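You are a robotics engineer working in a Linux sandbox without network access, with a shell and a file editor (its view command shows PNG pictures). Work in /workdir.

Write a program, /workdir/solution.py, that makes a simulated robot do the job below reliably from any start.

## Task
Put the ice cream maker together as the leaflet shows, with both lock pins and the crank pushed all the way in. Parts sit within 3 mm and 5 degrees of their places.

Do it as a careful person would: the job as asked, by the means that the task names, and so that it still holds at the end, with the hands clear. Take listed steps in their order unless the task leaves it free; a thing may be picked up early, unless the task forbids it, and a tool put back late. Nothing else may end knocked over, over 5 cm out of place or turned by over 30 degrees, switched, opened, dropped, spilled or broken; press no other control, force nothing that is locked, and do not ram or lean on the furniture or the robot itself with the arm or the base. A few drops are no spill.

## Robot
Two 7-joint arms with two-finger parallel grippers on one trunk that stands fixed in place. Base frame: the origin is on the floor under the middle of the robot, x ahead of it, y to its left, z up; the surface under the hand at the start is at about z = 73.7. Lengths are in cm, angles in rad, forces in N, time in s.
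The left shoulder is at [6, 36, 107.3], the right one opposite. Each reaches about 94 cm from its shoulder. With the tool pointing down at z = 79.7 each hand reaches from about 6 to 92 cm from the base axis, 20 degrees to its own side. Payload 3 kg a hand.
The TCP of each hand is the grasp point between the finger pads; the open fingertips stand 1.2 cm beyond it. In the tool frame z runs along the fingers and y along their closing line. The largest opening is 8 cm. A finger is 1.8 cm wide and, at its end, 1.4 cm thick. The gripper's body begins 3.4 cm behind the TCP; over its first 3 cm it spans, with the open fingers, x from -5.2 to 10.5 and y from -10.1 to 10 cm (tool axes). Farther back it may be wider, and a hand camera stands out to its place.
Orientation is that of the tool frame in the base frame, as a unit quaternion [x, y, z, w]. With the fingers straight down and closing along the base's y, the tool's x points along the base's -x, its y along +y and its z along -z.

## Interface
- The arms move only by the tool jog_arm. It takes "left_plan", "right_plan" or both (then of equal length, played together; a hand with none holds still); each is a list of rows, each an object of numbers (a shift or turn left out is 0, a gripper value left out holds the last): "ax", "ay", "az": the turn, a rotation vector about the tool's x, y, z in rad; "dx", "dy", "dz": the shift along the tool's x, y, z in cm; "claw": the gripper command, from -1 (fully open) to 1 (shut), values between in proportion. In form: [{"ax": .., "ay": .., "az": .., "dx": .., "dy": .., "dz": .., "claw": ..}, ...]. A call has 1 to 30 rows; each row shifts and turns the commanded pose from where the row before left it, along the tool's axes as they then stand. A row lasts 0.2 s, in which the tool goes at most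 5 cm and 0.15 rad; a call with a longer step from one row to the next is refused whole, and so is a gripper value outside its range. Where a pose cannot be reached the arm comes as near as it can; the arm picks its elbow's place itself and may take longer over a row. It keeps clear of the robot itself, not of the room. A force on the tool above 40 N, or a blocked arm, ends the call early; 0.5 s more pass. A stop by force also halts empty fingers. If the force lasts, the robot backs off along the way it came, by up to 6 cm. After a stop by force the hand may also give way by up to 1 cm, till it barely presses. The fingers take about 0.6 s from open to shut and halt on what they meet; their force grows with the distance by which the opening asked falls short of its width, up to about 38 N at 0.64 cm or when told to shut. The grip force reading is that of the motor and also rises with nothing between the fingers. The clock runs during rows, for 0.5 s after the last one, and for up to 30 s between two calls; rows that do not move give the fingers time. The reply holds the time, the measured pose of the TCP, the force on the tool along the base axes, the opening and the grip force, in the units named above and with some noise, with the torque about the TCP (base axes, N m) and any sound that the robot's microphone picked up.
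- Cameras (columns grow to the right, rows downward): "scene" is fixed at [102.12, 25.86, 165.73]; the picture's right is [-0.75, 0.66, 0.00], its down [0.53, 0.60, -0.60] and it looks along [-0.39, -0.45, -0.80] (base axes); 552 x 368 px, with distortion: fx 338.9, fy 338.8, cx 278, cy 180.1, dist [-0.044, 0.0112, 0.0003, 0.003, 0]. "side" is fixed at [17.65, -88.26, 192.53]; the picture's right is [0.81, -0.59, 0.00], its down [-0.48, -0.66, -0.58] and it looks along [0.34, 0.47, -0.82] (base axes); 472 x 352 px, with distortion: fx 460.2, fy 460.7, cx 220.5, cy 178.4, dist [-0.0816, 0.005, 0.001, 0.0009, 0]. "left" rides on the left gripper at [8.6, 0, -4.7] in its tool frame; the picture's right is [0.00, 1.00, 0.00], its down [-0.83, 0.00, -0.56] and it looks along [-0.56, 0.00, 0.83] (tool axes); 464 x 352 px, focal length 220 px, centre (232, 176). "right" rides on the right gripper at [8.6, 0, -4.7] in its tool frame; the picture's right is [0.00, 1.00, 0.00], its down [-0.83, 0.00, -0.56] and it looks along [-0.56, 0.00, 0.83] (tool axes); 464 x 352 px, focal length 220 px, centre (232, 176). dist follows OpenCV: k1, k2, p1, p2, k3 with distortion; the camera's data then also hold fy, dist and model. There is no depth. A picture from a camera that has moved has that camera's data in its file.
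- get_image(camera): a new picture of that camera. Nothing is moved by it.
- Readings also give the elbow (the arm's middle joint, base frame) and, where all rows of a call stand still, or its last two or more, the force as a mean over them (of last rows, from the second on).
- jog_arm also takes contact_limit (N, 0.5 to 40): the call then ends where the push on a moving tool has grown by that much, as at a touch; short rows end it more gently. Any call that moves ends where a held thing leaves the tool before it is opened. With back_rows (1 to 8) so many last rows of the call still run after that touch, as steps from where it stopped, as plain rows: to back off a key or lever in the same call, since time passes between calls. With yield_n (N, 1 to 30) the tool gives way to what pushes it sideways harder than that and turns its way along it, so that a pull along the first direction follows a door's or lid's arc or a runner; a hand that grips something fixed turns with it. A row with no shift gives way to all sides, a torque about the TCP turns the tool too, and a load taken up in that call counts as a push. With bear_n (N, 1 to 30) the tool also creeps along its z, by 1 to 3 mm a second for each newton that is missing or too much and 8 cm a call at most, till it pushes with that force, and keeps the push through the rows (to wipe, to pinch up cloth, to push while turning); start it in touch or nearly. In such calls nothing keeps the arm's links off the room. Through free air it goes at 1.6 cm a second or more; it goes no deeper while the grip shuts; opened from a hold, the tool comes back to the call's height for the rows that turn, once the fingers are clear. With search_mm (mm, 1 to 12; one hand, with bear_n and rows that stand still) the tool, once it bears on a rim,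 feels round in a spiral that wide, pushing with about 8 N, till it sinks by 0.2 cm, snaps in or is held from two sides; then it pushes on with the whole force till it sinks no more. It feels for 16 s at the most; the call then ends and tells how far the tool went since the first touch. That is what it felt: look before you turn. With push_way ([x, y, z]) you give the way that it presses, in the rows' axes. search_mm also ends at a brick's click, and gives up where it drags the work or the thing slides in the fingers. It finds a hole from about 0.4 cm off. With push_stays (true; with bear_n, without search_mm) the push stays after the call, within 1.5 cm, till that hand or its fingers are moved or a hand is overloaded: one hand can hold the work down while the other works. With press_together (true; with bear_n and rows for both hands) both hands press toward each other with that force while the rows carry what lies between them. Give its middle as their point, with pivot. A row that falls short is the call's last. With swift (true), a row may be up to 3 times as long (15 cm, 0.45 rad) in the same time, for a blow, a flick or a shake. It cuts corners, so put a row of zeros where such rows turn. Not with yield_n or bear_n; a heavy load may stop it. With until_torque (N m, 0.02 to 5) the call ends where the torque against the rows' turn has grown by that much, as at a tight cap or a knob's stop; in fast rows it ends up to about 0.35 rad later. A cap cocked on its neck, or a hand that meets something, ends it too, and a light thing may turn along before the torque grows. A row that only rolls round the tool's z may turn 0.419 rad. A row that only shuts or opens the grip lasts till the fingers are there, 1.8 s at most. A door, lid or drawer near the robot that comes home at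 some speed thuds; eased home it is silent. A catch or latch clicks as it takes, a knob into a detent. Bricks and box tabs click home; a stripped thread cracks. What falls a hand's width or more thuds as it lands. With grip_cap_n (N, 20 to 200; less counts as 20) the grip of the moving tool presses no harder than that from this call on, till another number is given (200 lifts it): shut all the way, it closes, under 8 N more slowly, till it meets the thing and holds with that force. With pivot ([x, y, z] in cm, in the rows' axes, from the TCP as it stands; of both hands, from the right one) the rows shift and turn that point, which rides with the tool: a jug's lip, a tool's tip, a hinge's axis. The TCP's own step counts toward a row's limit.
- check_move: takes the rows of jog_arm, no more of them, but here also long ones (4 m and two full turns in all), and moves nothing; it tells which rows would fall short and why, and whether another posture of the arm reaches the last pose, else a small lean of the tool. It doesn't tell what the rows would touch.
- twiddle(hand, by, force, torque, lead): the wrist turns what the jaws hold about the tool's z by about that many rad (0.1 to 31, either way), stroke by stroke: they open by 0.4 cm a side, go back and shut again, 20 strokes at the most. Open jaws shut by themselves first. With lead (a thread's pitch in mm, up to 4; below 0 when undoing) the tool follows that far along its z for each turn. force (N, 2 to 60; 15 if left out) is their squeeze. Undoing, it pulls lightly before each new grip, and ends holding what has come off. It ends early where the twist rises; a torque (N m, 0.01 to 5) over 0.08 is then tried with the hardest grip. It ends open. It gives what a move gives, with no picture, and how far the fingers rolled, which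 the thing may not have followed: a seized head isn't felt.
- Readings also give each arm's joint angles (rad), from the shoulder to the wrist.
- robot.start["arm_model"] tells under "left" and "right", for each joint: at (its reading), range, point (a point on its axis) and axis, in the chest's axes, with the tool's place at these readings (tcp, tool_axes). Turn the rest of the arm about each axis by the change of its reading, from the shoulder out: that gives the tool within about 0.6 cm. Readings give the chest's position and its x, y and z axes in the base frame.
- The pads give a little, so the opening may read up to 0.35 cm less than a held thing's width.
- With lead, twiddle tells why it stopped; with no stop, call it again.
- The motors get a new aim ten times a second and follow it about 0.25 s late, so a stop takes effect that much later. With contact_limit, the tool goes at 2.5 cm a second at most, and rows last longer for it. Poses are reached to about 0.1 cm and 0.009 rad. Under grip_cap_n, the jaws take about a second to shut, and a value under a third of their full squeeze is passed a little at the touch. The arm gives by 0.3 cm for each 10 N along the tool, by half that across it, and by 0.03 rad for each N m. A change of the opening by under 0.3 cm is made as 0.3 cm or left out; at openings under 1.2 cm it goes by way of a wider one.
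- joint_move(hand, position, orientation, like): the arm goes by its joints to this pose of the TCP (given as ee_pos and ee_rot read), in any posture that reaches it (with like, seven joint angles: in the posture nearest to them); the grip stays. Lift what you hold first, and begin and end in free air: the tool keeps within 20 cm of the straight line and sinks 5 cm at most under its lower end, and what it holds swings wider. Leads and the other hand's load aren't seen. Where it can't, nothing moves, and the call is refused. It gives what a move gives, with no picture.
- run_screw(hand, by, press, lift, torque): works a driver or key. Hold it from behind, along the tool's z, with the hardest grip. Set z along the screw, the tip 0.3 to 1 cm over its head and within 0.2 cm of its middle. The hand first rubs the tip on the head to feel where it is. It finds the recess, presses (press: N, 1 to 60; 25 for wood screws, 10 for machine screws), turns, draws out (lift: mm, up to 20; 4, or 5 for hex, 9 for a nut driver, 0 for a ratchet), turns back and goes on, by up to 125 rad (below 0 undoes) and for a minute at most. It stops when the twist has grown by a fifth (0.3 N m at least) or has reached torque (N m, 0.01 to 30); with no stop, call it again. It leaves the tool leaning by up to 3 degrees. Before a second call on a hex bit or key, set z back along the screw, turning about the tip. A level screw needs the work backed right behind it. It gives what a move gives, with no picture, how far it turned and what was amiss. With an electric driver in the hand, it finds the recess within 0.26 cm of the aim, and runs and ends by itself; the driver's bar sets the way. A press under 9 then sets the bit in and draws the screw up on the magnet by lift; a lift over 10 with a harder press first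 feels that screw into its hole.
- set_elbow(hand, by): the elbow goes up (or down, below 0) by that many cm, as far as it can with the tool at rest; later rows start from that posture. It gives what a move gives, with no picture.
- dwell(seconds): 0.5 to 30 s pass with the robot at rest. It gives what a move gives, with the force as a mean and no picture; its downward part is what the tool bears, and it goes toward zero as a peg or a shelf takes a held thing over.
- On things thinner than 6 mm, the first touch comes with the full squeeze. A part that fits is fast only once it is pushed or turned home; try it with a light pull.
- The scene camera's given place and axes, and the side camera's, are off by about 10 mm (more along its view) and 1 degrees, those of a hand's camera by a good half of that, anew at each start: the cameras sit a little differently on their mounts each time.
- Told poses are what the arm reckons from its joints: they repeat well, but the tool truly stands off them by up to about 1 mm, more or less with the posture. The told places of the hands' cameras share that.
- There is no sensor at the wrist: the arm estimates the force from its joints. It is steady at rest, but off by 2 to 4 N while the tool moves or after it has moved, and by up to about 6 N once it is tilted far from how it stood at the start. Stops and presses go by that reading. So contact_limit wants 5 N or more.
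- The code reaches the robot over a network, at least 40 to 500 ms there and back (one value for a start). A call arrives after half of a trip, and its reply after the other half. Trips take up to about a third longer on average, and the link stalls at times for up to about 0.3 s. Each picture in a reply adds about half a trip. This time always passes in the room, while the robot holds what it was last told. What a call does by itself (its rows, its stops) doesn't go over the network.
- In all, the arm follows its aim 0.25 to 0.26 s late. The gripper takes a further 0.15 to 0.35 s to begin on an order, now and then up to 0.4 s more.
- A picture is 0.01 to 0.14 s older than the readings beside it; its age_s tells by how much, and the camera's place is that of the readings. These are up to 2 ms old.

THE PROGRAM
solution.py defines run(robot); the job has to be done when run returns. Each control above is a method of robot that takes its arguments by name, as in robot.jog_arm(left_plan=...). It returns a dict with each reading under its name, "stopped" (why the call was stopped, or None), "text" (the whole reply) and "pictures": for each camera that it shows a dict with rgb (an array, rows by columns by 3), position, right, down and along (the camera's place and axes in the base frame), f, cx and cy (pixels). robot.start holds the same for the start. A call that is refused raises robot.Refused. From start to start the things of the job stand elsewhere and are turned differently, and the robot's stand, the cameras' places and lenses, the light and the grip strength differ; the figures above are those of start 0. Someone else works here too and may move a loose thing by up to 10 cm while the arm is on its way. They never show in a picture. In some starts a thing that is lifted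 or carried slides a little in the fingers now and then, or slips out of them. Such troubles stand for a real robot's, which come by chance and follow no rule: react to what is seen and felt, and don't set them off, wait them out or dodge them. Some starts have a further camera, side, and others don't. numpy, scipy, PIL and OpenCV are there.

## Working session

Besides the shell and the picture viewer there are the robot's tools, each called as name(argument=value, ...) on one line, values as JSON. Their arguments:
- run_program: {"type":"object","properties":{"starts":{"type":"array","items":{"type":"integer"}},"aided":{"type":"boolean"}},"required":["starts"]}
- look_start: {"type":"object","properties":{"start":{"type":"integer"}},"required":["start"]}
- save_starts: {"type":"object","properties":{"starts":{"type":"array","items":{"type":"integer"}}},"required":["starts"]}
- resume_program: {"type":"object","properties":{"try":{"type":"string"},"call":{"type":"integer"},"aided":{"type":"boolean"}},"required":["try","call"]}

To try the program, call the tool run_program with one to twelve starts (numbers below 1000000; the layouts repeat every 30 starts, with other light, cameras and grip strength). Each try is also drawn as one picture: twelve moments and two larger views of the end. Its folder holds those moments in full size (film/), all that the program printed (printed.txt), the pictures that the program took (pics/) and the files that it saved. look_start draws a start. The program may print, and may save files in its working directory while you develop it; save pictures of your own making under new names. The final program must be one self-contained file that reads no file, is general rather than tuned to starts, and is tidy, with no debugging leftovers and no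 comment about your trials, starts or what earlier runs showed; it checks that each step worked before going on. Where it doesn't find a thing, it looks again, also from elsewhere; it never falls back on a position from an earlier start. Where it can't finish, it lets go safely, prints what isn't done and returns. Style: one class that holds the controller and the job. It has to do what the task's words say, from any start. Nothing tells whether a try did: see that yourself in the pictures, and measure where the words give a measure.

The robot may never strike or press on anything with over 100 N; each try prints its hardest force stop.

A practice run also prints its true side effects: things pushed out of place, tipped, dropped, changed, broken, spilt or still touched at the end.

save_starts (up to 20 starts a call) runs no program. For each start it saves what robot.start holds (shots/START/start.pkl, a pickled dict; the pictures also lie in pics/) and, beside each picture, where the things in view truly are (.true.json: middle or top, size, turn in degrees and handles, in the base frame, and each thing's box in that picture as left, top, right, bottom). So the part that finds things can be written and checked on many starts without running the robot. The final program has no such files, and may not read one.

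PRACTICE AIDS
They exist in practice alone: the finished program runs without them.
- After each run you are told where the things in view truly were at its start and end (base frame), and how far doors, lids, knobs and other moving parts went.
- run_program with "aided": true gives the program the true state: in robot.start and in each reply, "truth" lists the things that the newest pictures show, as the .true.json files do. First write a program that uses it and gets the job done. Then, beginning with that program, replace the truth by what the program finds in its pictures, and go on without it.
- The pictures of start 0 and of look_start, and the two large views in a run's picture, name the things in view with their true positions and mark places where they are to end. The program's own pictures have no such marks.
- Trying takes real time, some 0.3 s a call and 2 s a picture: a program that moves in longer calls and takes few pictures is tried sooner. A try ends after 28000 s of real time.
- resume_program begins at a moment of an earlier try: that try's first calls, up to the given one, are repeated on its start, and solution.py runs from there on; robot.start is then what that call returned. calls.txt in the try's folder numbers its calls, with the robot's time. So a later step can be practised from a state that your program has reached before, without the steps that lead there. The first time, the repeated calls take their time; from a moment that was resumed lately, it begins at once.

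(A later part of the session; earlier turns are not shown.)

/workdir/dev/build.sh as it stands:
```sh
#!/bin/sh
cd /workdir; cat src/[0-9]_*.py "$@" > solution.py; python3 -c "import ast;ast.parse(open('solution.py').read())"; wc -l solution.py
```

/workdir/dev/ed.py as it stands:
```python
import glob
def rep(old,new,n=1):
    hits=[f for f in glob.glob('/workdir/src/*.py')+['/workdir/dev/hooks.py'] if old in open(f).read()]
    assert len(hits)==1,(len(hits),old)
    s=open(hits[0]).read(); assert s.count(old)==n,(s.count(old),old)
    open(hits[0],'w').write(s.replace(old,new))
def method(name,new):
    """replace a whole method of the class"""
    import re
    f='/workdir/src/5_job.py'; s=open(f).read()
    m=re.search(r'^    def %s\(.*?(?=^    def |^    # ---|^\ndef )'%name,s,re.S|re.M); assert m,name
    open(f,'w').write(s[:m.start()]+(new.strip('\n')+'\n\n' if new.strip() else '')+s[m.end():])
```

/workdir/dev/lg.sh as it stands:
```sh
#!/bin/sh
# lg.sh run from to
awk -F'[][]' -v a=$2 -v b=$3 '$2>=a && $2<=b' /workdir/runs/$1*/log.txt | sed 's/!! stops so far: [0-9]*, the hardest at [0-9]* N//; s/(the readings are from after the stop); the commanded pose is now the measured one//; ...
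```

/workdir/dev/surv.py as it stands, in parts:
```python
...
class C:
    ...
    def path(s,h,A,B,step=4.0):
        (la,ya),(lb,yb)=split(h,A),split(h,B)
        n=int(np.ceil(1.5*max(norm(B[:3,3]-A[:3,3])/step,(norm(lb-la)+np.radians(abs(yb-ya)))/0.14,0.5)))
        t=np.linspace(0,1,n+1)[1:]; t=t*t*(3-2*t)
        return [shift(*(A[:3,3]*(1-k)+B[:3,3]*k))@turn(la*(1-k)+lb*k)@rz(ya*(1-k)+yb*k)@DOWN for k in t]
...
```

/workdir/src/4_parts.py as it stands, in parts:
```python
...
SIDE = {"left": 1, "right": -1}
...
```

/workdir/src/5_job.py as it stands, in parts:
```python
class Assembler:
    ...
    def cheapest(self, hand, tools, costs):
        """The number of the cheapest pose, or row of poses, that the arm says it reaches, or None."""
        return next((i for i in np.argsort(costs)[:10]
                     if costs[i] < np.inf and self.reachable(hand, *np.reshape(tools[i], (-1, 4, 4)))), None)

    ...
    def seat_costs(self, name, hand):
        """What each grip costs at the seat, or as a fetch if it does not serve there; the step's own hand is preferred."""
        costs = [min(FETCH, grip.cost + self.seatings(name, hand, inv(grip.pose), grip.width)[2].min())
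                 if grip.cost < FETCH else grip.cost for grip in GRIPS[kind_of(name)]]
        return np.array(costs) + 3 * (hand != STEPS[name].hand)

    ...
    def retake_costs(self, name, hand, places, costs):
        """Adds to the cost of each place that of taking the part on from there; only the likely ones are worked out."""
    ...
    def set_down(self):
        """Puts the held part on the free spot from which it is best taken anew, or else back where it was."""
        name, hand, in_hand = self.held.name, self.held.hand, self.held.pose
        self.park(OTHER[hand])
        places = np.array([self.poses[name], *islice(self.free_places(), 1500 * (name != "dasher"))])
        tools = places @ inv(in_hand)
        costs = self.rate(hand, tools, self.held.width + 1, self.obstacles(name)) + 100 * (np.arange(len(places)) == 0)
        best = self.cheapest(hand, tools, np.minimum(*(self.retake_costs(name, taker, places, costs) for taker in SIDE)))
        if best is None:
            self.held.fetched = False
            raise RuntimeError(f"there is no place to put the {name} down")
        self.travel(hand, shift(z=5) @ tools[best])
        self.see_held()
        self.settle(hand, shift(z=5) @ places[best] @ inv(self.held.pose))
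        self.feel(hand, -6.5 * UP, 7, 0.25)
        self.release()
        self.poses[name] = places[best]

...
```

```bash
cd /workdir && cat > tmp/e.py <<'E'
import sys; sys.path.insert(0,'dev')
from ed import *
rep('''"""What each grip costs at the seat, or as a fetch if it does not serve there; the step's own hand is preferred."""''',
    '''"""What each grip costs at the seat, or as a fetch if it does not serve there; least for the step's hand."""''')
rep('''        best = self.cheapest(hand, tools, np.minimum(*(self.retake_costs(name, taker, places, costs) for taker in SIDE)))
''','''        costs = np.min([self.retake_costs(name, taker, places, costs) for taker in SIDE], axis=0)
        best = self.cheapest(hand, tools, costs)
''')
E
python3 tmp/e.py; sh dev/build.sh dev/hooks.py; awk 'length>120{print FILENAME": "FNR}' src/*.py; rm -f tmp/held.pkl; df -h /workdir | tail -1
```

```text
1645 solution.py
/dev/vda        252G   10G   72G  13% /
```

run_program(starts=[351,352,353,354,355,356,357,358], aided=true)

```text
start 351: the program ran to its end; ended at 984 s after 455 calls; force stops 0; side effects: none; picture: runs/043_start351/film.png
truly, at the start (base frame, cm): ice cream tub middle [79.8, 6.6, 82.5], turned -65.0 degrees; cream can middle [77.3, 48.7, 80.9], turned -49.0 degrees; dasher middle [75.9, 33.5, 82.6], turned -101.0 degrees; can cover middle [90.2, 43.3, 76.8], turned 179.0 degrees; drive gear middle [90.2, 30.8, 76.1], turned -101.0 degrees; gear frame middle [83.2, -27.3, 78.4], turned -94.0 degrees; lock pin middle [66.6, -17.6, 76.3], turned -94.0 degrees; lock pin middle [66.2, -23.6, 76.3], turned -94.0 degrees; hand crank middle [70.7, -28.7, 76.5], turned -94.0 degrees; gear tray middle [74.7, -26.7, 75.7],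 turned -94.0 degrees; can tray middle [84.5, 38.5, 76.3], turned -101.0 degrees
truly, at the end (base frame, cm): ice cream tub middle [68.2, -0.1, 82.5], turned -50.0 degrees; cream can middle [68.2, 0.0, 81.5], turned -70.0 degrees; dasher middle [68.2, 0.0, 83.6], turned -140.0 degrees; can cover middle [68.2, -0.1, 87.4], turned 41.0 degrees; drive gear middle [68.2, -0.1, 89.2], turned -62.0 degrees; gear frame middle [68.2, 0.0, 90.6], turned -50.0 degrees; lock pin middle [72.7, -6.9, 88.9], turned -51.0 degrees; lock pin middle [62.3, 5.6, 88.9], turned -50.0 degrees; hand crank middle [74.3, -7.3, 88.2], turned -50.0 degrees
[136] cover: the cover slipped out of the fingers
END can [-0.1 0.1 -1. ] 0; das [-0.1 0.1 1.1] 0; cov [0. 0. 4.9] 0; gea [0. 0. 6.7] 0; fra [-0.1 0.1 8.1] 0; pin [8.1 -0.9 6.4] 17; pin [-8.2 -0.9 6.4] 11; cra [9.4 0. 5.7] 90
cpu 174 pics 116 done 8 MB 395

start 352: the program ran to its end; ended at 1029 s after 457 calls; force stops 0; side effects: none; picture: runs/043_start352/film.png
truly, at the start (base frame, cm): ice cream tub middle [78.1, -10.3, 81.2], turned -63.0 degrees; cream can middle [73.4, 29.8, 79.6], turned -52.0 degrees; dasher middle [74.1, 15.2, 81.3], turned -88.0 degrees; can cover middle [86.1, 27.4, 75.4], turned 95.0 degrees; drive gear middle [88.6, 15.7, 74.8], turned -88.0 degrees; gear frame middle [74.2, -48.4, 76.8], turned -108.0 degrees; lock pin middle [64.6, -28.4, 75.0], turned -107.0 degrees; lock pin middle [62.9, -34.2, 75.0], turned -107.0 degrees; hand crank middle [66.1, -40.2, 75.2], turned -107.0 degrees; gear tray middle [70.5, -39.1, 74.3], turned -107.0 degrees; can tray middle [81.4, 22.0, 75.0], turned -88.0 degrees
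truly, at the end (base frame, cm): ice cream tub middle [65.9, -1.9, 81.2], turned -42.0 degrees; cream can middle [65.9, -1.9, 80.2], turned -31.0 degrees; dasher middle [65.8, -1.9, 82.3], turned -133.0 degrees; can cover middle [65.8, -2.0, 86.0], turned -8.0 degrees; drive gear middle [65.8, -2.0, 87.9], turned -40.0 degrees; gear frame middle [65.9, -1.9, 89.3], turned -42.0 degrees; lock pin middle [59.3, 2.8, 87.6], turned -41.0 degrees; lock pin middle [71.3, -8.0, 87.6], turned -43.0 degrees; hand crank middle [73.0, -8.3, 86.9], turned -42.0 degrees
[130] dasher: the dasher slipped out of the fingers
END can [-0. 0. -1.] 0; das [-0.1 -0.1 1.1] 0; cov [-0. -0.1 4.8] 0; gea [-0. -0.1 6.7] 0; fra [-0.  0.  8.1] 0; pin [-8. -0.9 6.4] 11; pin [8.1 -0.9 6.4] 12; cra [9.6 -0.  5.7] 89
cpu 183 pics 122 done 8 MB 401

start 353: the program ran to its end; ended at 1156 s after 490 calls; force stops 0; side effects: none; picture: runs/043_start353/film.png
truly, at the start (base frame, cm): ice cream tub middle [75.8, 15.5, 81.5], turned -9.0 degrees; cream can middle [60.8, 54.7, 79.9], turned -179.0 degrees; dasher middle [57.3, 39.9, 81.6], turned -91.0 degrees; can cover middle [72.5, 53.5, 75.7], turned -134.0 degrees; drive gear middle [71.8, 39.8, 75.1], turned -91.0 degrees; gear frame middle [83.4, -17.4, 77.1], turned 112.0 degrees; lock pin middle [65.8, -6.7, 75.3], turned -73.0 degrees; lock pin middle [67.5, -12.4, 75.3], turned -73.0 degrees; hand crank middle [73.5, -15.6, 75.5], turned -73.0 degrees; can tray middle [64.9, 46.4, 75.3], turned -91.0 degrees; gear tray middle [76.6, -12.3, 74.6], turned -73.0 degrees
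truly, at the end (base frame, cm): ice cream tub middle [61.5, 14.2, 81.5], turned -39.0 degrees; cream can middle [61.5, 14.2, 80.5], turned -156.0 degrees; dasher middle [61.5, 14.2, 82.6], turned -130.0 degrees; can cover middle [61.5, 14.1, 86.3], turned -112.0 degrees; drive gear middle [61.5, 14.2, 88.2], turned -179.0 degrees; gear frame middle [61.5, 14.3, 89.6], turned -39.0 degrees; lock pin middle [67.3, 8.5, 87.8], turned -40.0 degrees; lock pin middle [54.7, 18.6, 87.9], turned -37.0 degrees; hand crank middle [68.9, 8.4, 87.1], turned -39.0 degrees
[177] gear: the gear is no longer where it was
[272] pin 1: the pin 1 slipped out of the fingers
END can [0. 0. -1.] 0; das [0. 0. 1.1] 0; cov [0.1 -0.1 4.8] 0; gea [0. 0. 6.7] 0; fra [-0.1 0.1 8.1] 0; pin [8.1 -0.8 6.3] 23; pin [-8.1 -0.9 6.4] 26; cra [9.4 0.1 5.6] 90
cpu 226 pics 128 done 8 MB 401

start 354: the program ran to its end; ended at 879 s after 448 calls; force stops 0; side effects: none; picture: runs/043_start354/film.png
truly, at the start (base frame, cm): ice cream tub middle [81.3, 7.4, 81.8], turned -40.0 degrees; cream can middle [71.4, 44.6, 80.2], turned -88.0 degrees; dasher middle [71.4, 32.1, 81.9], turned -88.0 degrees; can cover middle [85.4, 44.6, 76.0], turned -88.0 degrees; drive gear middle [85.9, 32.6, 75.4], turned -88.0 degrees; gear frame middle [80.9, -22.7, 77.7], turned -94.0 degrees; lock pin middle [64.4, -13.0, 75.6], turned -94.0 degrees; lock pin middle [64.0, -18.9, 75.6], turned -94.0 degrees; hand crank middle [68.5, -24.1, 75.8], turned -94.0 degrees; can tray middle [78.6, 38.9, 75.6], turned -88.0 degrees; gear tray middle [72.5, -22.1, 74.9], turned -94.0 degrees
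truly, at the end (base frame, cm): ice cream tub middle [66.5, 9.1, 81.8], turned -51.0 degrees; cream can middle [66.6, 9.1, 80.8], turned -108.0 degrees; dasher middle [66.5, 9.1, 82.9], turned -141.0 degrees; can cover middle [66.5, 9.0, 86.6], turned 161.0 degrees; drive gear middle [66.5, 9.0, 88.5], turned 161.0 degrees; gear frame middle [66.5, 9.1, 89.9], turned -51.0 degrees; lock pin middle [60.7, 14.8, 88.2], turned -51.0 degrees; lock pin middle [70.9, 2.3, 88.2], turned -51.0 degrees; hand crank middle [72.4, 1.7, 87.5], turned -51.0 degrees
END can [0.1 0.1 -1. ] 0; das [0. -0.  1.1] 0; cov [0.1 -0.1 4.8] 0; gea [0.1 -0.1 6.7] 0; fra [0. -0.  8.1] 0; pin [-8.1 -0.9 6.4] 11; pin [8.1 -0.9 6.4] 21; cra [9.5 -0.1 5.7] 89
cpu 184 pics 120 done 8 MB 397

start 355: the program ran to its end; ended at 1031 s after 455 calls; force stops 0; side effects: none; picture: runs/043_start355/film.png
truly, at the start (base frame, cm): ice cream tub middle [73.5, -18.7, 81.9], turned 170.0 degrees; cream can middle [74.6, 24.4, 80.3], turned 81.0 degrees; dasher middle [73.2, 9.3, 82.0], turned -92.0 degrees; can cover middle [86.5, 18.2, 76.2], turned 67.0 degrees; drive gear middle [87.7, 8.9, 75.5], turned -92.0 degrees; gear frame middle [76.0, -44.2, 77.8], turned -102.0 degrees; lock pin middle [60.9, -32.4, 75.7], turned -102.0 degrees; lock pin middle [59.7, -38.2, 75.7], turned -102.0 degrees; hand crank middle [63.4, -43.9, 75.9], turned -102.0 degrees; gear tray middle [67.7, -42.5, 75.1], turned -102.0 degrees
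truly, at the end (base frame, cm): ice cream tub middle [63.8, -10.3, 81.9], turned -29.0 degrees; cream can middle [63.7, -10.3, 80.9], turned 87.0 degrees; dasher middle [63.7, -10.3, 83.0], turned -113.0 degrees; can cover middle [63.8, -10.4, 86.8], turned -49.0 degrees; drive gear middle [63.9, -10.3, 88.6], turned -60.0 degrees; gear frame middle [63.8, -10.2, 90.0], turned -29.0 degrees; lock pin middle [56.3, -7.2, 88.3], turned -27.0 degrees; lock pin middle [70.4, -15.0, 88.3], turned -30.0 degrees; hand crank middle [72.1, -14.8, 87.7], turned -28.0 degrees
END can [-0.1 -0. -1. ] 0; das [-0.1 -0.  1.1] 1; cov [0. -0.1 4.9] 0; gea [0.1 0. 6.7] 0; fra [-0.  0.1 8.1] 0; pin [-8.1 -0.9 6.4] 14; pin [8.1 -0.9 6.4] 18; cra [9.4 0.1 5.8] 90
cpu 206 pics 114 done 8 MB 397

start 356: the program ran to its end; ended at 975 s after 447 calls; force stops 0; side effects: none; picture: runs/043_start356/film.png
truly, at the start (base frame, cm): ice cream tub middle [75.6, -9.5, 80.8], turned -152.0 degrees; cream can middle [71.9, 25.4, 79.2], turned -88.0 degrees; dasher middle [71.7, 12.9, 80.9], turned -88.0 degrees; can cover middle [83.4, 22.2, 75.1], turned -14.0 degrees; drive gear middle [86.2, 13.3, 74.4], turned -88.0 degrees; gear frame middle [76.3, -37.8, 76.7], turned -95.0 degrees; lock pin middle [60.0, -27.7, 74.6], turned -95.0 degrees; lock pin middle [59.4, -33.7, 74.6], turned -95.0 degrees; hand crank middle [63.8, -39.0, 74.8], turned -95.0 degrees; can tray middle [79.0, 19.6, 74.7], turned -88.0 degrees
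truly, at the end (base frame, cm): ice cream tub middle [62.9, -6.7, 80.8], turned -33.0 degrees; cream can middle [63.0, -6.8, 79.8], turned -53.0 degrees; dasher middle [63.0, -6.7, 81.9], turned -117.0 degrees; can cover middle [63.0, -6.8, 85.7], turned -75.0 degrees; drive gear middle [63.0, -6.8, 87.5], turned -31.0 degrees; gear frame middle [62.8, -6.6, 88.9], turned -33.0 degrees; lock pin middle [69.1, -11.9, 87.2], turned -34.0 degrees; lock pin middle [55.6, -3.1, 87.2], turned -32.0 degrees; hand crank middle [70.8, -11.9, 86.5], turned -32.0 degrees
END can [0.1 -0. -1. ] 0; das [0.1 0.1 1.1] 0; cov [0.1 -0.  4.9] 0; gea [0.1 -0.  6.7] 0; fra [-0.1 0.  8.1] 0; pin [8. -1.  6.4] 19; pin [-8.1 -1.  6.4] 13; cra [9.5 -0.1 5.7] 88
cpu 210 pics 114 done 8 MB 408

start 357: the program ran to its end; ended at 863 s after 430 calls; force stops 0; side effects: none; picture: runs/043_start357/film.png
truly, at the start (base frame, cm): ice cream tub middle [80.6, -10.3, 81.1], turned -178.0 degrees; cream can middle [76.1, 26.9, 79.5], turned -72.0 degrees; dasher middle [74.4, 16.2, 81.2], turned -90.0 degrees; can cover middle [91.7, 30.9, 75.4], turned -26.0 degrees; drive gear middle [88.9, 16.3, 74.7], turned -90.0 degrees; gear frame middle [76.7, -44.0, 76.8], turned -148.0 degrees; lock pin middle [59.8, -27.0, 74.9], turned -101.0 degrees; lock pin middle [58.7, -32.9, 74.9], turned -101.0 degrees; hand crank middle [62.6, -38.5, 75.1], turned -101.0 degrees; gear tray middle [66.8, -36.9, 74.3], turned -101.0 degrees; can tray middle [81.9, 22.8, 75.0], turned -90.0 degrees
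truly, at the end (base frame, cm): ice cream tub middle [64.6, 0.4, 81.1], turned -39.0 degrees; cream can middle [64.7, 0.3, 80.1], turned -49.0 degrees; dasher middle [64.7, 0.4, 82.2], turned -127.0 degrees; can cover middle [64.7, 0.4, 86.0], turned -164.0 degrees; drive gear middle [64.6, 0.3, 87.8], turned -38.0 degrees; gear frame middle [64.6, 0.5, 89.2], turned -39.0 degrees; lock pin middle [70.4, -5.3, 87.5], turned -39.0 degrees; lock pin middle [57.7, 4.8, 87.5], turned -39.0 degrees; hand crank middle [72.0, -5.4, 86.8], turned -38.0 degrees
END can [0.1 -0. -1. ] 0; das [0.1 0.1 1.1] 0; cov [0.1 0.1 4.9] 0; gea [0.1 -0.1 6.7] 0; fra [-0.1 0.1 8.1] 0; pin [8.1 -0.8 6.4] 25; pin [-8.1 -0.9 6.4] 3; cra [9.4 0.1 5.7] 90
cpu 178 pics 112 done 8 MB 403

start 358: the program ran to its end; ended at 948 s after 437 calls; force stops 0; side effects: none; picture: runs/043_start358/film.png
truly, at the start (base frame, cm): ice cream tub middle [76.8, 0.4, 81.4], turned -37.0 degrees; cream can middle [62.4, 36.6, 79.8], turned -126.0 degrees; dasher middle [64.3, 24.7, 81.5], turned -94.0 degrees; can cover middle [77.4, 37.9, 75.7], turned 180.0 degrees; drive gear middle [78.7, 23.6, 75.0], turned -94.0 degrees; gear frame middle [85.7, -31.7, 77.3], turned -85.0 degrees; lock pin middle [67.8, -24.6, 75.2], turned -85.0 degrees; lock pin middle [68.3, -30.6, 75.2], turned -85.0 degrees; hand crank middle [73.5, -35.0, 75.4], turned -85.0 degrees; can tray middle [72.2, 30.7, 75.3], turned -94.0 degrees
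truly, at the end (base frame, cm): ice cream tub middle [63.7, 4.8, 81.4], turned -44.0 degrees; cream can middle [63.6, 4.8, 80.4], turned -108.0 degrees; dasher middle [63.7, 4.8, 82.5], turned -134.0 degrees; can cover middle [63.7, 4.7, 86.3], turned -133.0 degrees; drive gear middle [63.8, 4.8, 88.1], turned -137.0 degrees; gear frame middle [63.7, 4.8, 89.5], turned -44.0 degrees; lock pin middle [69.0, -1.5, 87.8], turned -45.0 degrees; lock pin middle [57.3, 9.7, 87.8], turned -42.0 degrees; hand crank middle [70.6, -1.8, 87.2], turned -44.0 degrees
[59] can: the can is no longer where it was
END can [-0.1 -0.1 -1. ] 0; das [-0.  0.  1.1] 0; cov [0.1 -0.1 4.9] 0; gea [0.1 0.1 6.7] 0; fra [-0.  0.  8.1] 0; pin [8.2 -0.9 6.4] 11; pin [-8. -0.9 6.4] 31; cra [9.5 0. 5.8] 90
cpu 184 pics 114 done 8 MB 392
```

run_program(starts=[359,360,362,363,364,366,367,368], aided=true)

```text
start 359: the program ran to its end; ended at 887 s after 426 calls; force stops 0; side effects: none; picture: runs/044_start359/film.png
truly, at the start (base frame, cm): ice cream tub middle [76.3, 3.5, 82.3], turned 154.0 degrees; cream can middle [61.3, 41.1, 80.7], turned 108.0 degrees; dasher middle [64.0, 27.2, 82.4], turned -87.0 degrees; can cover middle [78.5, 37.0, 76.6], turned -11.0 degrees; drive gear middle [78.5, 28.1, 75.9], turned -87.0 degrees; gear frame middle [78.4, -35.3, 77.9], turned -95.0 degrees; lock pin middle [62.7, -20.6, 76.1], turned -88.0 degrees; lock pin middle [62.9, -26.6, 76.1], turned -88.0 degrees; hand crank middle [67.9, -31.2, 76.3], turned -88.0 degrees; can tray middle [71.2, 34.2, 76.1], turned -87.0 degrees; gear tray middle [71.7, -28.8, 75.5], turned -88.0 degrees
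truly, at the end (base frame, cm): ice cream tub middle [61.9, 3.8, 82.3], turned -48.0 degrees; cream can middle [61.8, 3.8, 81.3], turned 90.0 degrees; dasher middle [61.8, 3.8, 83.4], turned -139.0 degrees; can cover middle [61.9, 3.8, 87.2], turned -27.0 degrees; drive gear middle [61.8, 3.7, 89.0], turned -108.0 degrees; gear frame middle [61.9, 3.9, 90.4], turned -48.0 degrees; lock pin middle [66.5, -2.8, 88.7], turned -49.0 degrees; lock pin middle [55.8, 9.3, 88.7], turned -48.0 degrees; hand crank middle [68.2, -3.1, 88.0], turned -48.0 degrees
END can [-0.1 -0.1 -1. ] 0; das [-0.1 -0.1 1.1] 0; cov [0. 0. 4.9] 0; gea [0. -0.1 6.7] 0; fra [-0.1 0.1 8.1] 0; pin [8. -1.  6.4] 10; pin [-8.2 -0.9 6.4] 27; cra [9.3 0.1 5.7] 91
cpu 188 pics 112 done 8 MB 395

start 360: the program ran to its end; ended at 1003 s after 438 calls; force stops 0; side effects: none; picture: runs/044_start360/film.png
truly, at the start (base frame, cm): ice cream tub middle [75.4, -29.1, 82.0], turned -2.0 degrees; cream can middle [75.6, 16.8, 80.4], turned 10.0 degrees; dasher middle [67.9, 4.5, 82.1], turned -121.0 degrees; can cover middle [88.8, 5.6, 76.3], turned 10.0 degrees; drive gear middle [80.3, -3.0, 75.6], turned -121.0 degrees; gear frame middle [70.5, -55.3, 77.9], turned -88.0 degrees; lock pin middle [53.1, -47.4, 75.8], turned -88.0 degrees; lock pin middle [53.3, -53.4, 75.8], turned -88.0 degrees; hand crank middle [58.3, -58.0, 76.0], turned -88.0 degrees; gear tray middle [62.1, -55.6, 75.2], turned -88.0 degrees
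truly, at the end (base frame, cm): ice cream tub middle [59.4, -14.4, 82.0], turned -29.0 degrees; cream can middle [59.3, -14.3, 81.0], turned 10.0 degrees; dasher middle [59.4, -14.3, 83.1], turned -119.0 degrees; can cover middle [59.4, -14.4, 86.9], turned 3.0 degrees; drive gear middle [59.5, -14.4, 88.7], turned -151.0 degrees; gear frame middle [59.3, -14.3, 90.1], turned -29.0 degrees; lock pin middle [66.0, -19.1, 88.4], turned -30.0 degrees; lock pin middle [51.8, -11.4, 88.4], turned -27.0 degrees; hand crank middle [67.6, -18.9, 87.7], turned -28.0 degrees
[154] cover: the cover slipped out of the fingers
END can [-0.1 0. -1. ] 0; das [-0.  0.1 1.1] 1; cov [0. 0. 4.9] 0; gea [0.1 0. 6.7] 0; fra [-0.1 0.  8.1] 0; pin [8.1 -0.9 6.4] 15; pin [-8.1 -1.1 6.4] 14; cra [9.4 0. 5.7] 89
cpu 182 pics 118 done 8 MB 396

start 362: the program ran to its end; ended at 949 s after 440 calls; force stops 0; side effects: none; picture: runs/044_start362/film.png
truly, at the start (base frame, cm): ice cream tub middle [76.1, -14.1, 81.4], turned -180.0 degrees; cream can middle [72.7, 19.9, 79.8], turned 171.0 degrees; dasher middle [72.0, 8.3, 81.5], turned -108.0 degrees; can cover middle [89.5, 15.3, 75.6], turned -108.0 degrees; drive gear middle [85.8, 3.9, 75.0], turned -108.0 degrees; gear frame middle [73.7, -48.9, 77.3], turned 63.0 degrees; lock pin middle [57.6, -34.0, 75.2], turned -104.0 degrees; lock pin middle [56.2, -39.8, 75.2], turned -104.0 degrees; hand crank middle [59.7, -45.6, 75.4], turned -104.0 degrees; gear tray middle [64.0, -44.3, 74.5], turned -104.0 degrees; can tray middle [81.1, 12.2, 75.2], turned -108.0 degrees
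truly, at the end (base frame, cm): ice cream tub middle [63.4, -8.5, 81.4], turned -32.0 degrees; cream can middle [63.4, -8.6, 80.4], turned -160.0 degrees; dasher middle [63.4, -8.5, 82.5], turned -123.0 degrees; can cover middle [63.4, -8.5, 86.2], turned 131.0 degrees; drive gear middle [63.5, -8.5, 88.1], turned -79.0 degrees; gear frame middle [63.3, -8.5, 89.5], turned -33.0 degrees; lock pin middle [56.0, -4.9, 87.8], turned -31.0 degrees; lock pin middle [69.7, -13.6, 87.8], turned -33.0 degrees; hand crank middle [71.3, -13.6, 87.1], turned -32.0 degrees
[59] can: the can is no longer where it was
END can [0.1 -0.1 -1. ] 0; das [0. -0.  1.1] 0; cov [0. -0.  4.8] 0; gea [0.1 0.1 6.7] 0; fra [-0.1 -0.1 8.1] 0; pin [-8.2 -0.9 6.4] 14; pin [8. -1.  6.4] 19; cra [9.4 -0.1 5.7] 88
cpu 211 pics 116 done 8 MB 395

start 363: the program ran to its end; ended at 999 s after 489 calls; force stops 0; side effects: none; picture: runs/044_start363/film.png
truly, at the start (base frame, cm): ice cream tub middle [79.1, -10.1, 82.4], turned 63.0 degrees; cream can middle [77.7, 28.5, 80.8], turned -97.0 degrees; dasher middle [75.6, 16.2, 82.5], turned -97.0 degrees; can cover middle [88.2, 25.0, 76.6], turned 173.0 degrees; drive gear middle [90.0, 14.4, 76.0], turned -97.0 degrees; gear frame middle [76.6, -48.9, 78.0], turned 94.0 degrees; lock pin middle [64.4, -27.2, 76.2], turned -104.0 degrees; lock pin middle [62.9, -33.1, 76.2], turned -104.0 degrees; hand crank middle [66.5, -38.9, 76.4], turned -104.0 degrees
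truly, at the end (base frame, cm): ice cream tub middle [68.8, -1.2, 82.4], turned -41.0 degrees; cream can middle [68.8, -1.2, 81.4], turned -75.0 degrees; dasher middle [68.8, -1.3, 83.5], turned -131.0 degrees; can cover middle [68.8, -1.3, 87.2], turned -132.0 degrees; drive gear middle [68.7, -1.3, 89.1], turned -49.0 degrees; gear frame middle [68.8, -1.2, 90.5], turned -41.0 degrees; lock pin middle [62.1, 3.4, 88.7], turned -39.0 degrees; lock pin middle [74.4, -7.2, 88.7], turned -42.0 degrees; hand crank middle [76.0, -7.3, 88.0], turned -41.0 degrees
[149] cover: the cover is no longer where it was
[294] pin 1: the pin 1 slipped out of the fingers
END can [-0. 0. -1.] 0; das [0.1 -0.1 1.1] 0; cov [0.1 -0.1 4.8] 0; gea [-0. -0.1 6.7] 0; fra [-0.  0.  8.1] 0; pin [-8.1 -0.9 6.3] 16; pin [8.2 -0.9 6.3] 26; cra [9.4 0.1 5.6] 90
cpu 190 pics 130 done 8 MB 391

start 364: the program ran to its end; ended at 934 s after 458 calls; force stops 0; side effects: none; picture: runs/044_start364/film.png
truly, at the start (base frame, cm): ice cream tub middle [81.5, 12.7, 82.0], turned -9.0 degrees; cream can middle [70.2, 49.4, 80.4], turned 122.0 degrees; dasher middle [70.0, 38.2, 82.1], turned -106.0 degrees; can cover middle [82.8, 46.7, 76.2], turned 65.0 degrees; drive gear middle [84.0, 34.2, 75.6], turned -106.0 degrees; gear frame middle [86.0, -21.6, 77.9], turned -116.0 degrees; lock pin middle [69.1, -7.6, 75.8], turned -97.0 degrees; lock pin middle [68.4, -13.6, 75.8], turned -97.0 degrees; hand crank middle [72.7, -18.9, 76.0], turned -97.0 degrees; gear tray middle [76.8, -17.1, 75.1], turned -97.0 degrees; can tray middle [79.0, 42.4, 75.8], turned -106.0 degrees
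truly, at the end (base frame, cm): ice cream tub middle [66.6, 11.5, 82.0], turned -50.0 degrees; cream can middle [66.6, 11.5, 81.0], turned 132.0 degrees; dasher middle [66.5, 11.5, 83.1], turned -140.0 degrees; can cover middle [66.5, 11.5, 86.8], turned -16.0 degrees; drive gear middle [66.5, 11.4, 88.7], turned -157.0 degrees; gear frame middle [66.6, 11.5, 90.1], turned -50.0 degrees; lock pin middle [71.1, 4.6, 88.4], turned -51.0 degrees; lock pin middle [60.8, 17.1, 88.4], turned -50.0 degrees; hand crank middle [72.7, 4.2, 87.6], turned -50.0 degrees
[240] pin 1: the pin 1 slipped out of the fingers
END can [0. 0. -1.] 0; das [-0.1 -0.1 1.1] 0; cov [-0.1 -0.1 4.8] 0; gea [0. -0.1 6.7] 0; fra [0. 0. 8.1] 0; pin [8.2 -1.  6.4] 30; pin [-8. -0.8 6.4] 14; cra [9.5 -0.  5.6] 90
cpu 188 pics 120 done 8 MB 392

start 366: the program ran to its end; ended at 844 s after 410 calls; force stops 0; side effects: none; picture: runs/044_start366/film.png
truly, at the start (base frame, cm): ice cream tub middle [76.8, 13.8, 81.0], turned -116.0 degrees; cream can middle [63.6, 43.9, 79.4], turned 123.0 degrees; dasher middle [67.2, 34.9, 81.1], turned -70.0 degrees; can cover middle [72.9, 51.7, 75.3], turned -77.0 degrees; drive gear middle [80.8, 39.9, 74.6], turned -70.0 degrees; gear frame middle [83.5, -23.1, 76.9], turned 71.0 degrees; lock pin middle [66.7, -11.1, 74.8], turned -92.0 degrees; lock pin middle [66.4, -17.1, 74.8], turned -92.0 degrees; hand crank middle [71.1, -22.1, 75.0], turned -92.0 degrees; gear tray middle [75.0, -19.9, 74.2], turned -92.0 degrees; can tray middle [72.0, 43.6, 74.9], turned -70.0 degrees
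truly, at the end (base frame, cm): ice cream tub middle [63.4, 11.0, 81.0], turned -52.0 degrees; cream can middle [63.5, 11.1, 80.0], turned 134.0 degrees; can cover middle [63.4, 11.0, 85.9], turned -130.0 degrees; drive gear middle [63.5, 10.9, 87.7], turned -120.0 degrees; gear frame middle [63.4, 11.1, 89.1], turned -52.0 degrees; lock pin middle [57.8, 16.9, 87.4], turned -52.0 degrees; lock pin middle [67.6, 4.1, 87.4], turned -53.0 degrees; hand crank middle [69.2, 3.6, 86.7], turned -52.0 degrees
END can [-0.  0.1 -1. ] 0; cov [0. 0. 4.9] 0; gea [0.1 0. 6.7] 0; fra [-0.1 0.1 8.1] 0; pin [-8.1 -0.8 6.4] 14; pin [8. -0.9 6.4] 16; cra [9.4 0. 5.7] 89
cpu 186 pics 108 done 8 MB 397

start 367: the program ran to its end; ended at 799 s after 415 calls; force stops 0; side effects: none; picture: runs/044_start367/film.png
truly, at the start (base frame, cm): ice cream tub middle [79.8, 14.0, 80.9], turned -42.0 degrees; cream can middle [65.2, 48.8, 79.3], turned 55.0 degrees; dasher middle [68.9, 35.9, 81.0], turned -82.0 degrees; can cover middle [83.5, 49.4, 75.1], turned -46.0 degrees; drive gear middle [83.2, 37.9, 74.5], turned -82.0 degrees; gear frame middle [81.5, -18.9, 76.8], turned -61.0 degrees; lock pin middle [63.6, -10.7, 74.7], turned -82.0 degrees; lock pin middle [64.4, -16.7, 74.7], turned -82.0 degrees; hand crank middle [69.9, -20.7, 74.9], turned -82.0 degrees; gear tray middle [73.4, -17.9, 74.0], turned -82.0 degrees; can tray middle [75.4, 43.4, 74.7], turned -82.0 degrees
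truly, at the end (base frame, cm): ice cream tub middle [63.5, 11.3, 80.9], turned -41.0 degrees; cream can middle [63.5, 11.3, 79.9], turned 46.0 degrees; dasher middle [63.5, 11.3, 82.0], turned -132.0 degrees; can cover middle [63.5, 11.3, 85.7], turned -138.0 degrees; drive gear middle [63.5, 11.3, 87.6], turned -154.0 degrees; gear frame middle [63.5, 11.4, 89.0], turned -41.0 degrees; lock pin middle [69.0, 5.4, 87.2], turned -42.0 degrees; lock pin middle [56.8, 16.0, 87.2], turned -41.0 degrees; hand crank middle [70.5, 5.1, 86.6], turned -41.0 degrees
END can [-0. 0. -1.] 0; das [-0.  0.  1.1] 0; cov [-0.  0.  4.8] 0; gea [-0.  0.  6.7] 0; fra [-0.1 0.1 8.1] 0; pin [8. -0.8 6.3] 24; pin [-8.1 -0.8 6.3] 17; cra [9.4 -0.1 5.7] 89
cpu 173 pics 106 done 8 MB 395

start 368: the program ran to its end; ended at 1154 s after 493 calls; force stops 0; side effects: none; picture: runs/044_start368/film.png
truly, at the start (base frame, cm): ice cream tub middle [77.0, 20.2, 80.7], turned 69.0 degrees; cream can middle [63.7, 57.5, 79.1], turned -97.0 degrees; dasher middle [61.6, 45.1, 80.8], turned -97.0 degrees; can cover middle [80.0, 55.4, 75.0], turned 31.0 degrees; drive gear middle [76.0, 43.3, 74.3], turned -97.0 degrees; gear frame middle [83.3, -11.9, 76.6], turned -92.0 degrees; lock pin middle [66.4, -2.9, 74.5], turned -92.0 degrees; lock pin middle [66.2, -8.9, 74.5], turned -92.0 degrees; hand crank middle [70.9, -13.8, 74.7], turned -92.0 degrees
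truly, at the end (base frame, cm): ice cream tub middle [65.7, 13.6, 80.7], turned -64.0 degrees; cream can middle [65.8, 13.7, 79.7], turned -99.0 degrees; dasher middle [65.7, 13.7, 81.8], turned -154.0 degrees; can cover middle [65.7, 13.7, 85.6], turned -91.0 degrees; drive gear middle [65.6, 13.7, 87.4], turned -161.0 degrees; gear frame middle [65.8, 13.6, 88.8], turned -64.0 degrees; lock pin middle [68.6, 5.9, 87.1], turned -64.0 degrees; lock pin middle [61.3, 20.5, 87.1], turned -63.0 degrees; hand crank middle [70.1, 5.1, 86.4], turned -63.0 degrees
[365] crank: the right arm did not get where it should
END can [-0.  0.1 -1. ] 0; das [-0.1 0.  1.1] 0; cov [-0.1 0.  4.9] 0; gea [-0.1 -0.  6.7] 0; fra [0. 0.1 8.1] 0; pin [8.2 -0.8 6.4] 21; pin [-8.1 -0.9 6.4] 25; cra [9.6 0.2 5.7] 90
cpu 188 pics 123 done 8 MB 396
```

```bash
cd /workdir && sh dev/lg.sh 044_start368 344 420 260 | grep -v "^\[[0-9]*\] \. . \(locate\|inspect\|recover\|work\)" | sed 's/the force on the tool changed by as much.*//' | cut -c1-250 | head -60
```

```text
[345] . l push_in>brace>set_fingers 1 t 767.7 [ 38.03 42.05 110.97] F [-2. 1. -3.] w 0.0 19.5 j 0.3 
[346] . l push_in>brace>travel>move 16 t 771.8 [53.57 25.35 91.11] F [-2. -3. -2.] w 0.0 19.0 j 0.3 
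[347] refit ok framed tub n=1 v=1 share 0.40 moved 0.12 err [ 0.08 0.04 -0.11] yaw -0.8 tilt 0.0/0
[348] . l push_in>brace>move 3 t 774.1 [54.16 25.17 88.24] F [-2. -2. -4.] w 0.0 20.0 j 0.3 
[349] . l push_in>brace>settle>move 2 t 775.4 [54.88 24.59 88.2 ] F [-1. -0. -2.] w 0.0 19.8 j 0.3 
[350] . r push_in>aim>travel>move 13 t 778.9 [75.72 -1.52 95.09] F [ 1. 1. -0.] w 0.77 27.8 j 0.4 
[351] held crank n=1 v=1 share 0.42 moved 0.06 err [ 0.29 0.17 -0.41] yaw 0.0 tilt 89.2/2 inhand [-2.06 0.22 1.17] short 10.7 askew 0
[352] . r push_in>aim>move 3 t 781.0 [72.52 5.22 95.06] F [ 0. 1. -1.] w 0.77 28.1 j 0.4 
[353] held crank n=1 v=1 share 0.41 moved 0.08 err [ 0.31 0.13 -0.46] yaw 0.3 tilt 90.0/3 inhand [-2.11 0.23 1.23] short 3.8 askew 0
[353] refit ok framed tub n=1 v=2 share 0.52 moved 0.15 err [ 0.08 -0.09 -0.03] yaw -0.4 tilt 0.0/0
[354] . r push_in>aim>move 4 t 783.9 [75.04 2.77 91.16] F [-2. 0. 0.] w 0.77 27.6 j 0.4 
[355] held crank n=1 v=1 share 0.38 moved 0.08 err [ 0.34 0.23 -0.44] yaw 0.5 tilt 89.6/3 inhand [-2.16 0.27 1.19] short 7.2 askew 0
[356] . r push_in>aim>settle>move 1 t 785.6 [74.75 3.09 91.16] F [ 0. -1. -2.] w 0.77 28.1 j 0.4 
[357] . r push_in>aim>settle 1 t 786.7 [74.8 3.04 91.22] F [-1. 0. -1.] w 0.77 28.5 j 0.4 
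[358] . r push_in>start_in>feel 28 t 792.9 [73.95 3.37 91.41] F [ 2. -3. -1.] w 0.77 28.2 j 0.4 {'cl': 18.9} Fo [-2. -0. -3.] [54.67, 24.83, 88.1] !! stopped in row 26 (right hand): 
[359] . r push_in>start_in>feel_round 10 t 801.2 [69.73 8.81 92.44] F [ 6. -6. -2.] w 1.89 28.5 j 0.3 {'bear_n': 27, 'search_mm': 5, 'push_way': [0.0173956746413416, 0.9995560602107338, -0.024188282282298548]} Fo [-9. 1. -1.] [53.89, 25.06, 87.78] !!
[360] . r push_in>start_in>settle>move 4 t 802.9 [70.53 7.15 91.53] F [ 8. -5. 5.] w 1.97 27.5 j 0.4 Fo [-8. 0. -1.] [53.92, 25.06, 87.78] 
[361] . r push_in>start_in>settle 1 t 804.0 [70.29 7.04 91.23] F [10. -6. 3.] w 2.02 28.3 j 0.4 Fo [-9. 2. -2.] [53.93, 25.14, 87.76] 
[362] . r push_in>start_in>settle 1 t 805.1 [70.32 7.18 91.26] F [11. -7. 4.] w 2.03 28.3 j 0.4 Fo [-10. 2. -2.] [53.91, 25.18, 87.75] 
[363] . l push_in>start_in>move 4 t 806.8 [54.63 24.71 88.12] F [-18. 9. -4.] w 0.0 19.5 j 0.3 Fo [ 14. -13. 3.] [70.53, 6.79, 91.06] 
[364] held crank n=22 v=1 share 0.13 moved 0.10 err [-0.95 -1.67 0.44] yaw 34.3 tilt 110.3/7 inhand [-1.64 0.2 1.54] short 1.2 askew 2
[365] . r push_in>start_in>move 21 t 813.3 [74.74 3.84 91.12] F [-2. 6. 2.] w 0.77 28.0 j 0.4 Fo [-4. -1. -2.] [55.13, 24.43, 88.33] 
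[365] PRINT crank: the right arm did not get where it should
[374] refit FAIL framed tub n=1 v=2 share 0.07 moved 0.35 err [-2.34 3.02 -0.1 ] yaw 17.1 tilt 0.0/0
[374] refit ok framed tub n=6 v=2 share 0.30 moved 0.60 err [-0.03 0.04 -0.13] yaw -179.1 tilt 0.0/0
[378] refit ok framed tub n=1 v=2 share 0.47 moved 0.05 err [-0.01 -0. -0.15] yaw 0.5 tilt 0.0/0
[378] ATTEMPT crank t=847.0
[378] SEAT
[379] . l choose_seat>park>travel>move 20 t 853.0 [ 37.88 41.97 111. ] F [-1. 0. -2.] w 0.0 19.4 j 0.1 
[379] SETDOWN
[381] . r set_down>travel>move 15 t 861.4 [ 82.79 -14.55 80.14] F [-1. 1. -2.] w 0.76 27.8 j 0.4 
[382] held crank n=1 v=1 share 0.27 moved 0.23 err [-0.73 -0.79 0.53] yaw -1.4 tilt 91.9/6 inhand [-1.41 0.18 1.58] short 21.3 askew 14
[383] . r set_down>settle>move 1 t 863.1 [ 82.93 -14.23 80.34] F [-1. 2. -2.] w 0.76 28.1 j 0.4 
[384] . r set_down>feel 27 t 868.3 [ 83.12 -14.2 75.86] F [-2. 2. -1.] w 0.76 27.6 j 0.4 {'cl': 7} !! stopped in row 22 (right hand): 
[384] release short 21.08
[385] . r set_down>release>set_fingers 1 t 869.9 [ 83.02 -14.21 75.84] F [-2. 1. -2.] w 1.75 0.1 j 0.4 
[386] . r set_down>release>move 4 t 871.5 [ 81.49 -15.55 79.37] F [-1. 1. -1.] w 1.75 0.0 j 0.4 
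[394] refit ok framed tub n=1 v=2 share 0.50 moved 0.09 err [ 0.02 -0.05 -0.08] yaw -0.1 tilt 0.0/0
[394] ATTEMPT crank t=891.8
[398] refit ok crank n=1 v=2 share 0.45 moved 0.60 err [-0.5 -0.55 -0.26] yaw -0.2 tilt 91.9/2
[399] grip crank right [ 0.32 -0.59 -1.75] lean [ 12. -14. 0.] roll -17 strain 2.4
[400] . r pick>take_hold>set_fingers 1 t 905.0 [ 76.16 -17.98 96.03] F [-0. -0. 2.] w 2.16 0.1 j 0.8 
[401] . r pick>take_hold>travel>move 6 t 907.1 [ 82.36 -14.8 95.93] F [-1. 2. -1.] w 2.16 0.1 j 0.8 
[402] refit ok crank n=1 v=1 share 0.51 moved 0.05 err [-0.48 -0.48 -0.27] yaw -0.8 tilt 92.0/2
[403] . r pick>take_hold>move 6 t 909.8 [ 82.56 -14.51 78.62] F [-1. 1. 0.] w 2.16 0.1 j 0.7 
[404] refit ok crank n=1 v=1 share 0.35 moved 0.31 err [-0.23 -0.29 -0.28] yaw -1.0 tilt 92.4/2
[405] . r pick>take_hold>settle>move 1 t 911.6 [ 82.95 -14.36 78.77] F [-2. -0. -0.] w 2.16 0.1 j 0.7 
[406] . r pick>take_hold>settle 1 t 912.7 [ 82.91 -14.34 78.64] F [-2. 0. -0.] w 2.16 0.0 j 0.7 
[407] . r pick>take_hold>creep 15 t 916.8 [ 83.74 -13.7 75.26] F [-1. 0. 0.] w 2.16 0.1 j 0.7 {'cl': 7} !! stopped in row 15 (right hand): 
[408] . r pick>take_hold>move 1 t 917.9 [ 83.68 -13.67 75.35] F [-2. 0. -0.] w 2.16 0.0 j 0.7 
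[409] . r pick>take_hold>set_fingers 1 t 919.4 [ 83.7 -13.68 75.37] F [-2. 0. 0.] w 0.77 27.5 j 0.7 
[410] . r pick>move 5 t 921.3 [ 83.72 -13.68 78.38] F [-1. 0. -2.] w 0.77 27.8 j 0.7 
[411] . r pick>move 8 t 923.8 [ 83.7 -13.65 96.36] F [-1. 0. -3.] w 0.77 28.1 j 0.8 
[412] held crank n=25 v=1 share 0.52 moved 0.97 err [ 0.1 0.02 -0.18] yaw 0.8 tilt 93.7/2 inhand [-2.21 0.36 1.79] short 20.4 askew 17
[412] SEAT
[414] . r push_in>brace>park>travel>move 8 t 927.9 [ 71.44 -17.66 96.96] F [ 0. -1. 0.] w 0.77 28.1 j 0.9 
[416] . l push_in>brace>set_fingers 1 t 929.5 [ 37.89 41.95 110.99] F [-2. -0. -1.] w 0.0 19.9 j 0.1 
[417] . l push_in>brace>travel>move 20 t 934.4 [60.01 24.84 91.22] F [-3. -2. -3.] w 0.0 19.3 j 0.1 
[418] refit ok framed tub n=1 v=1 share 0.47 moved 0.02 err [ 0.02 -0.05 -0.1 ] yaw -0.3 tilt 0.0/0
[419] . l push_in>brace>move 3 t 936.7 [60.21 24.47 88.29] F [-4. -1. -1.] w 0.0 19.4 j 0.1 
```

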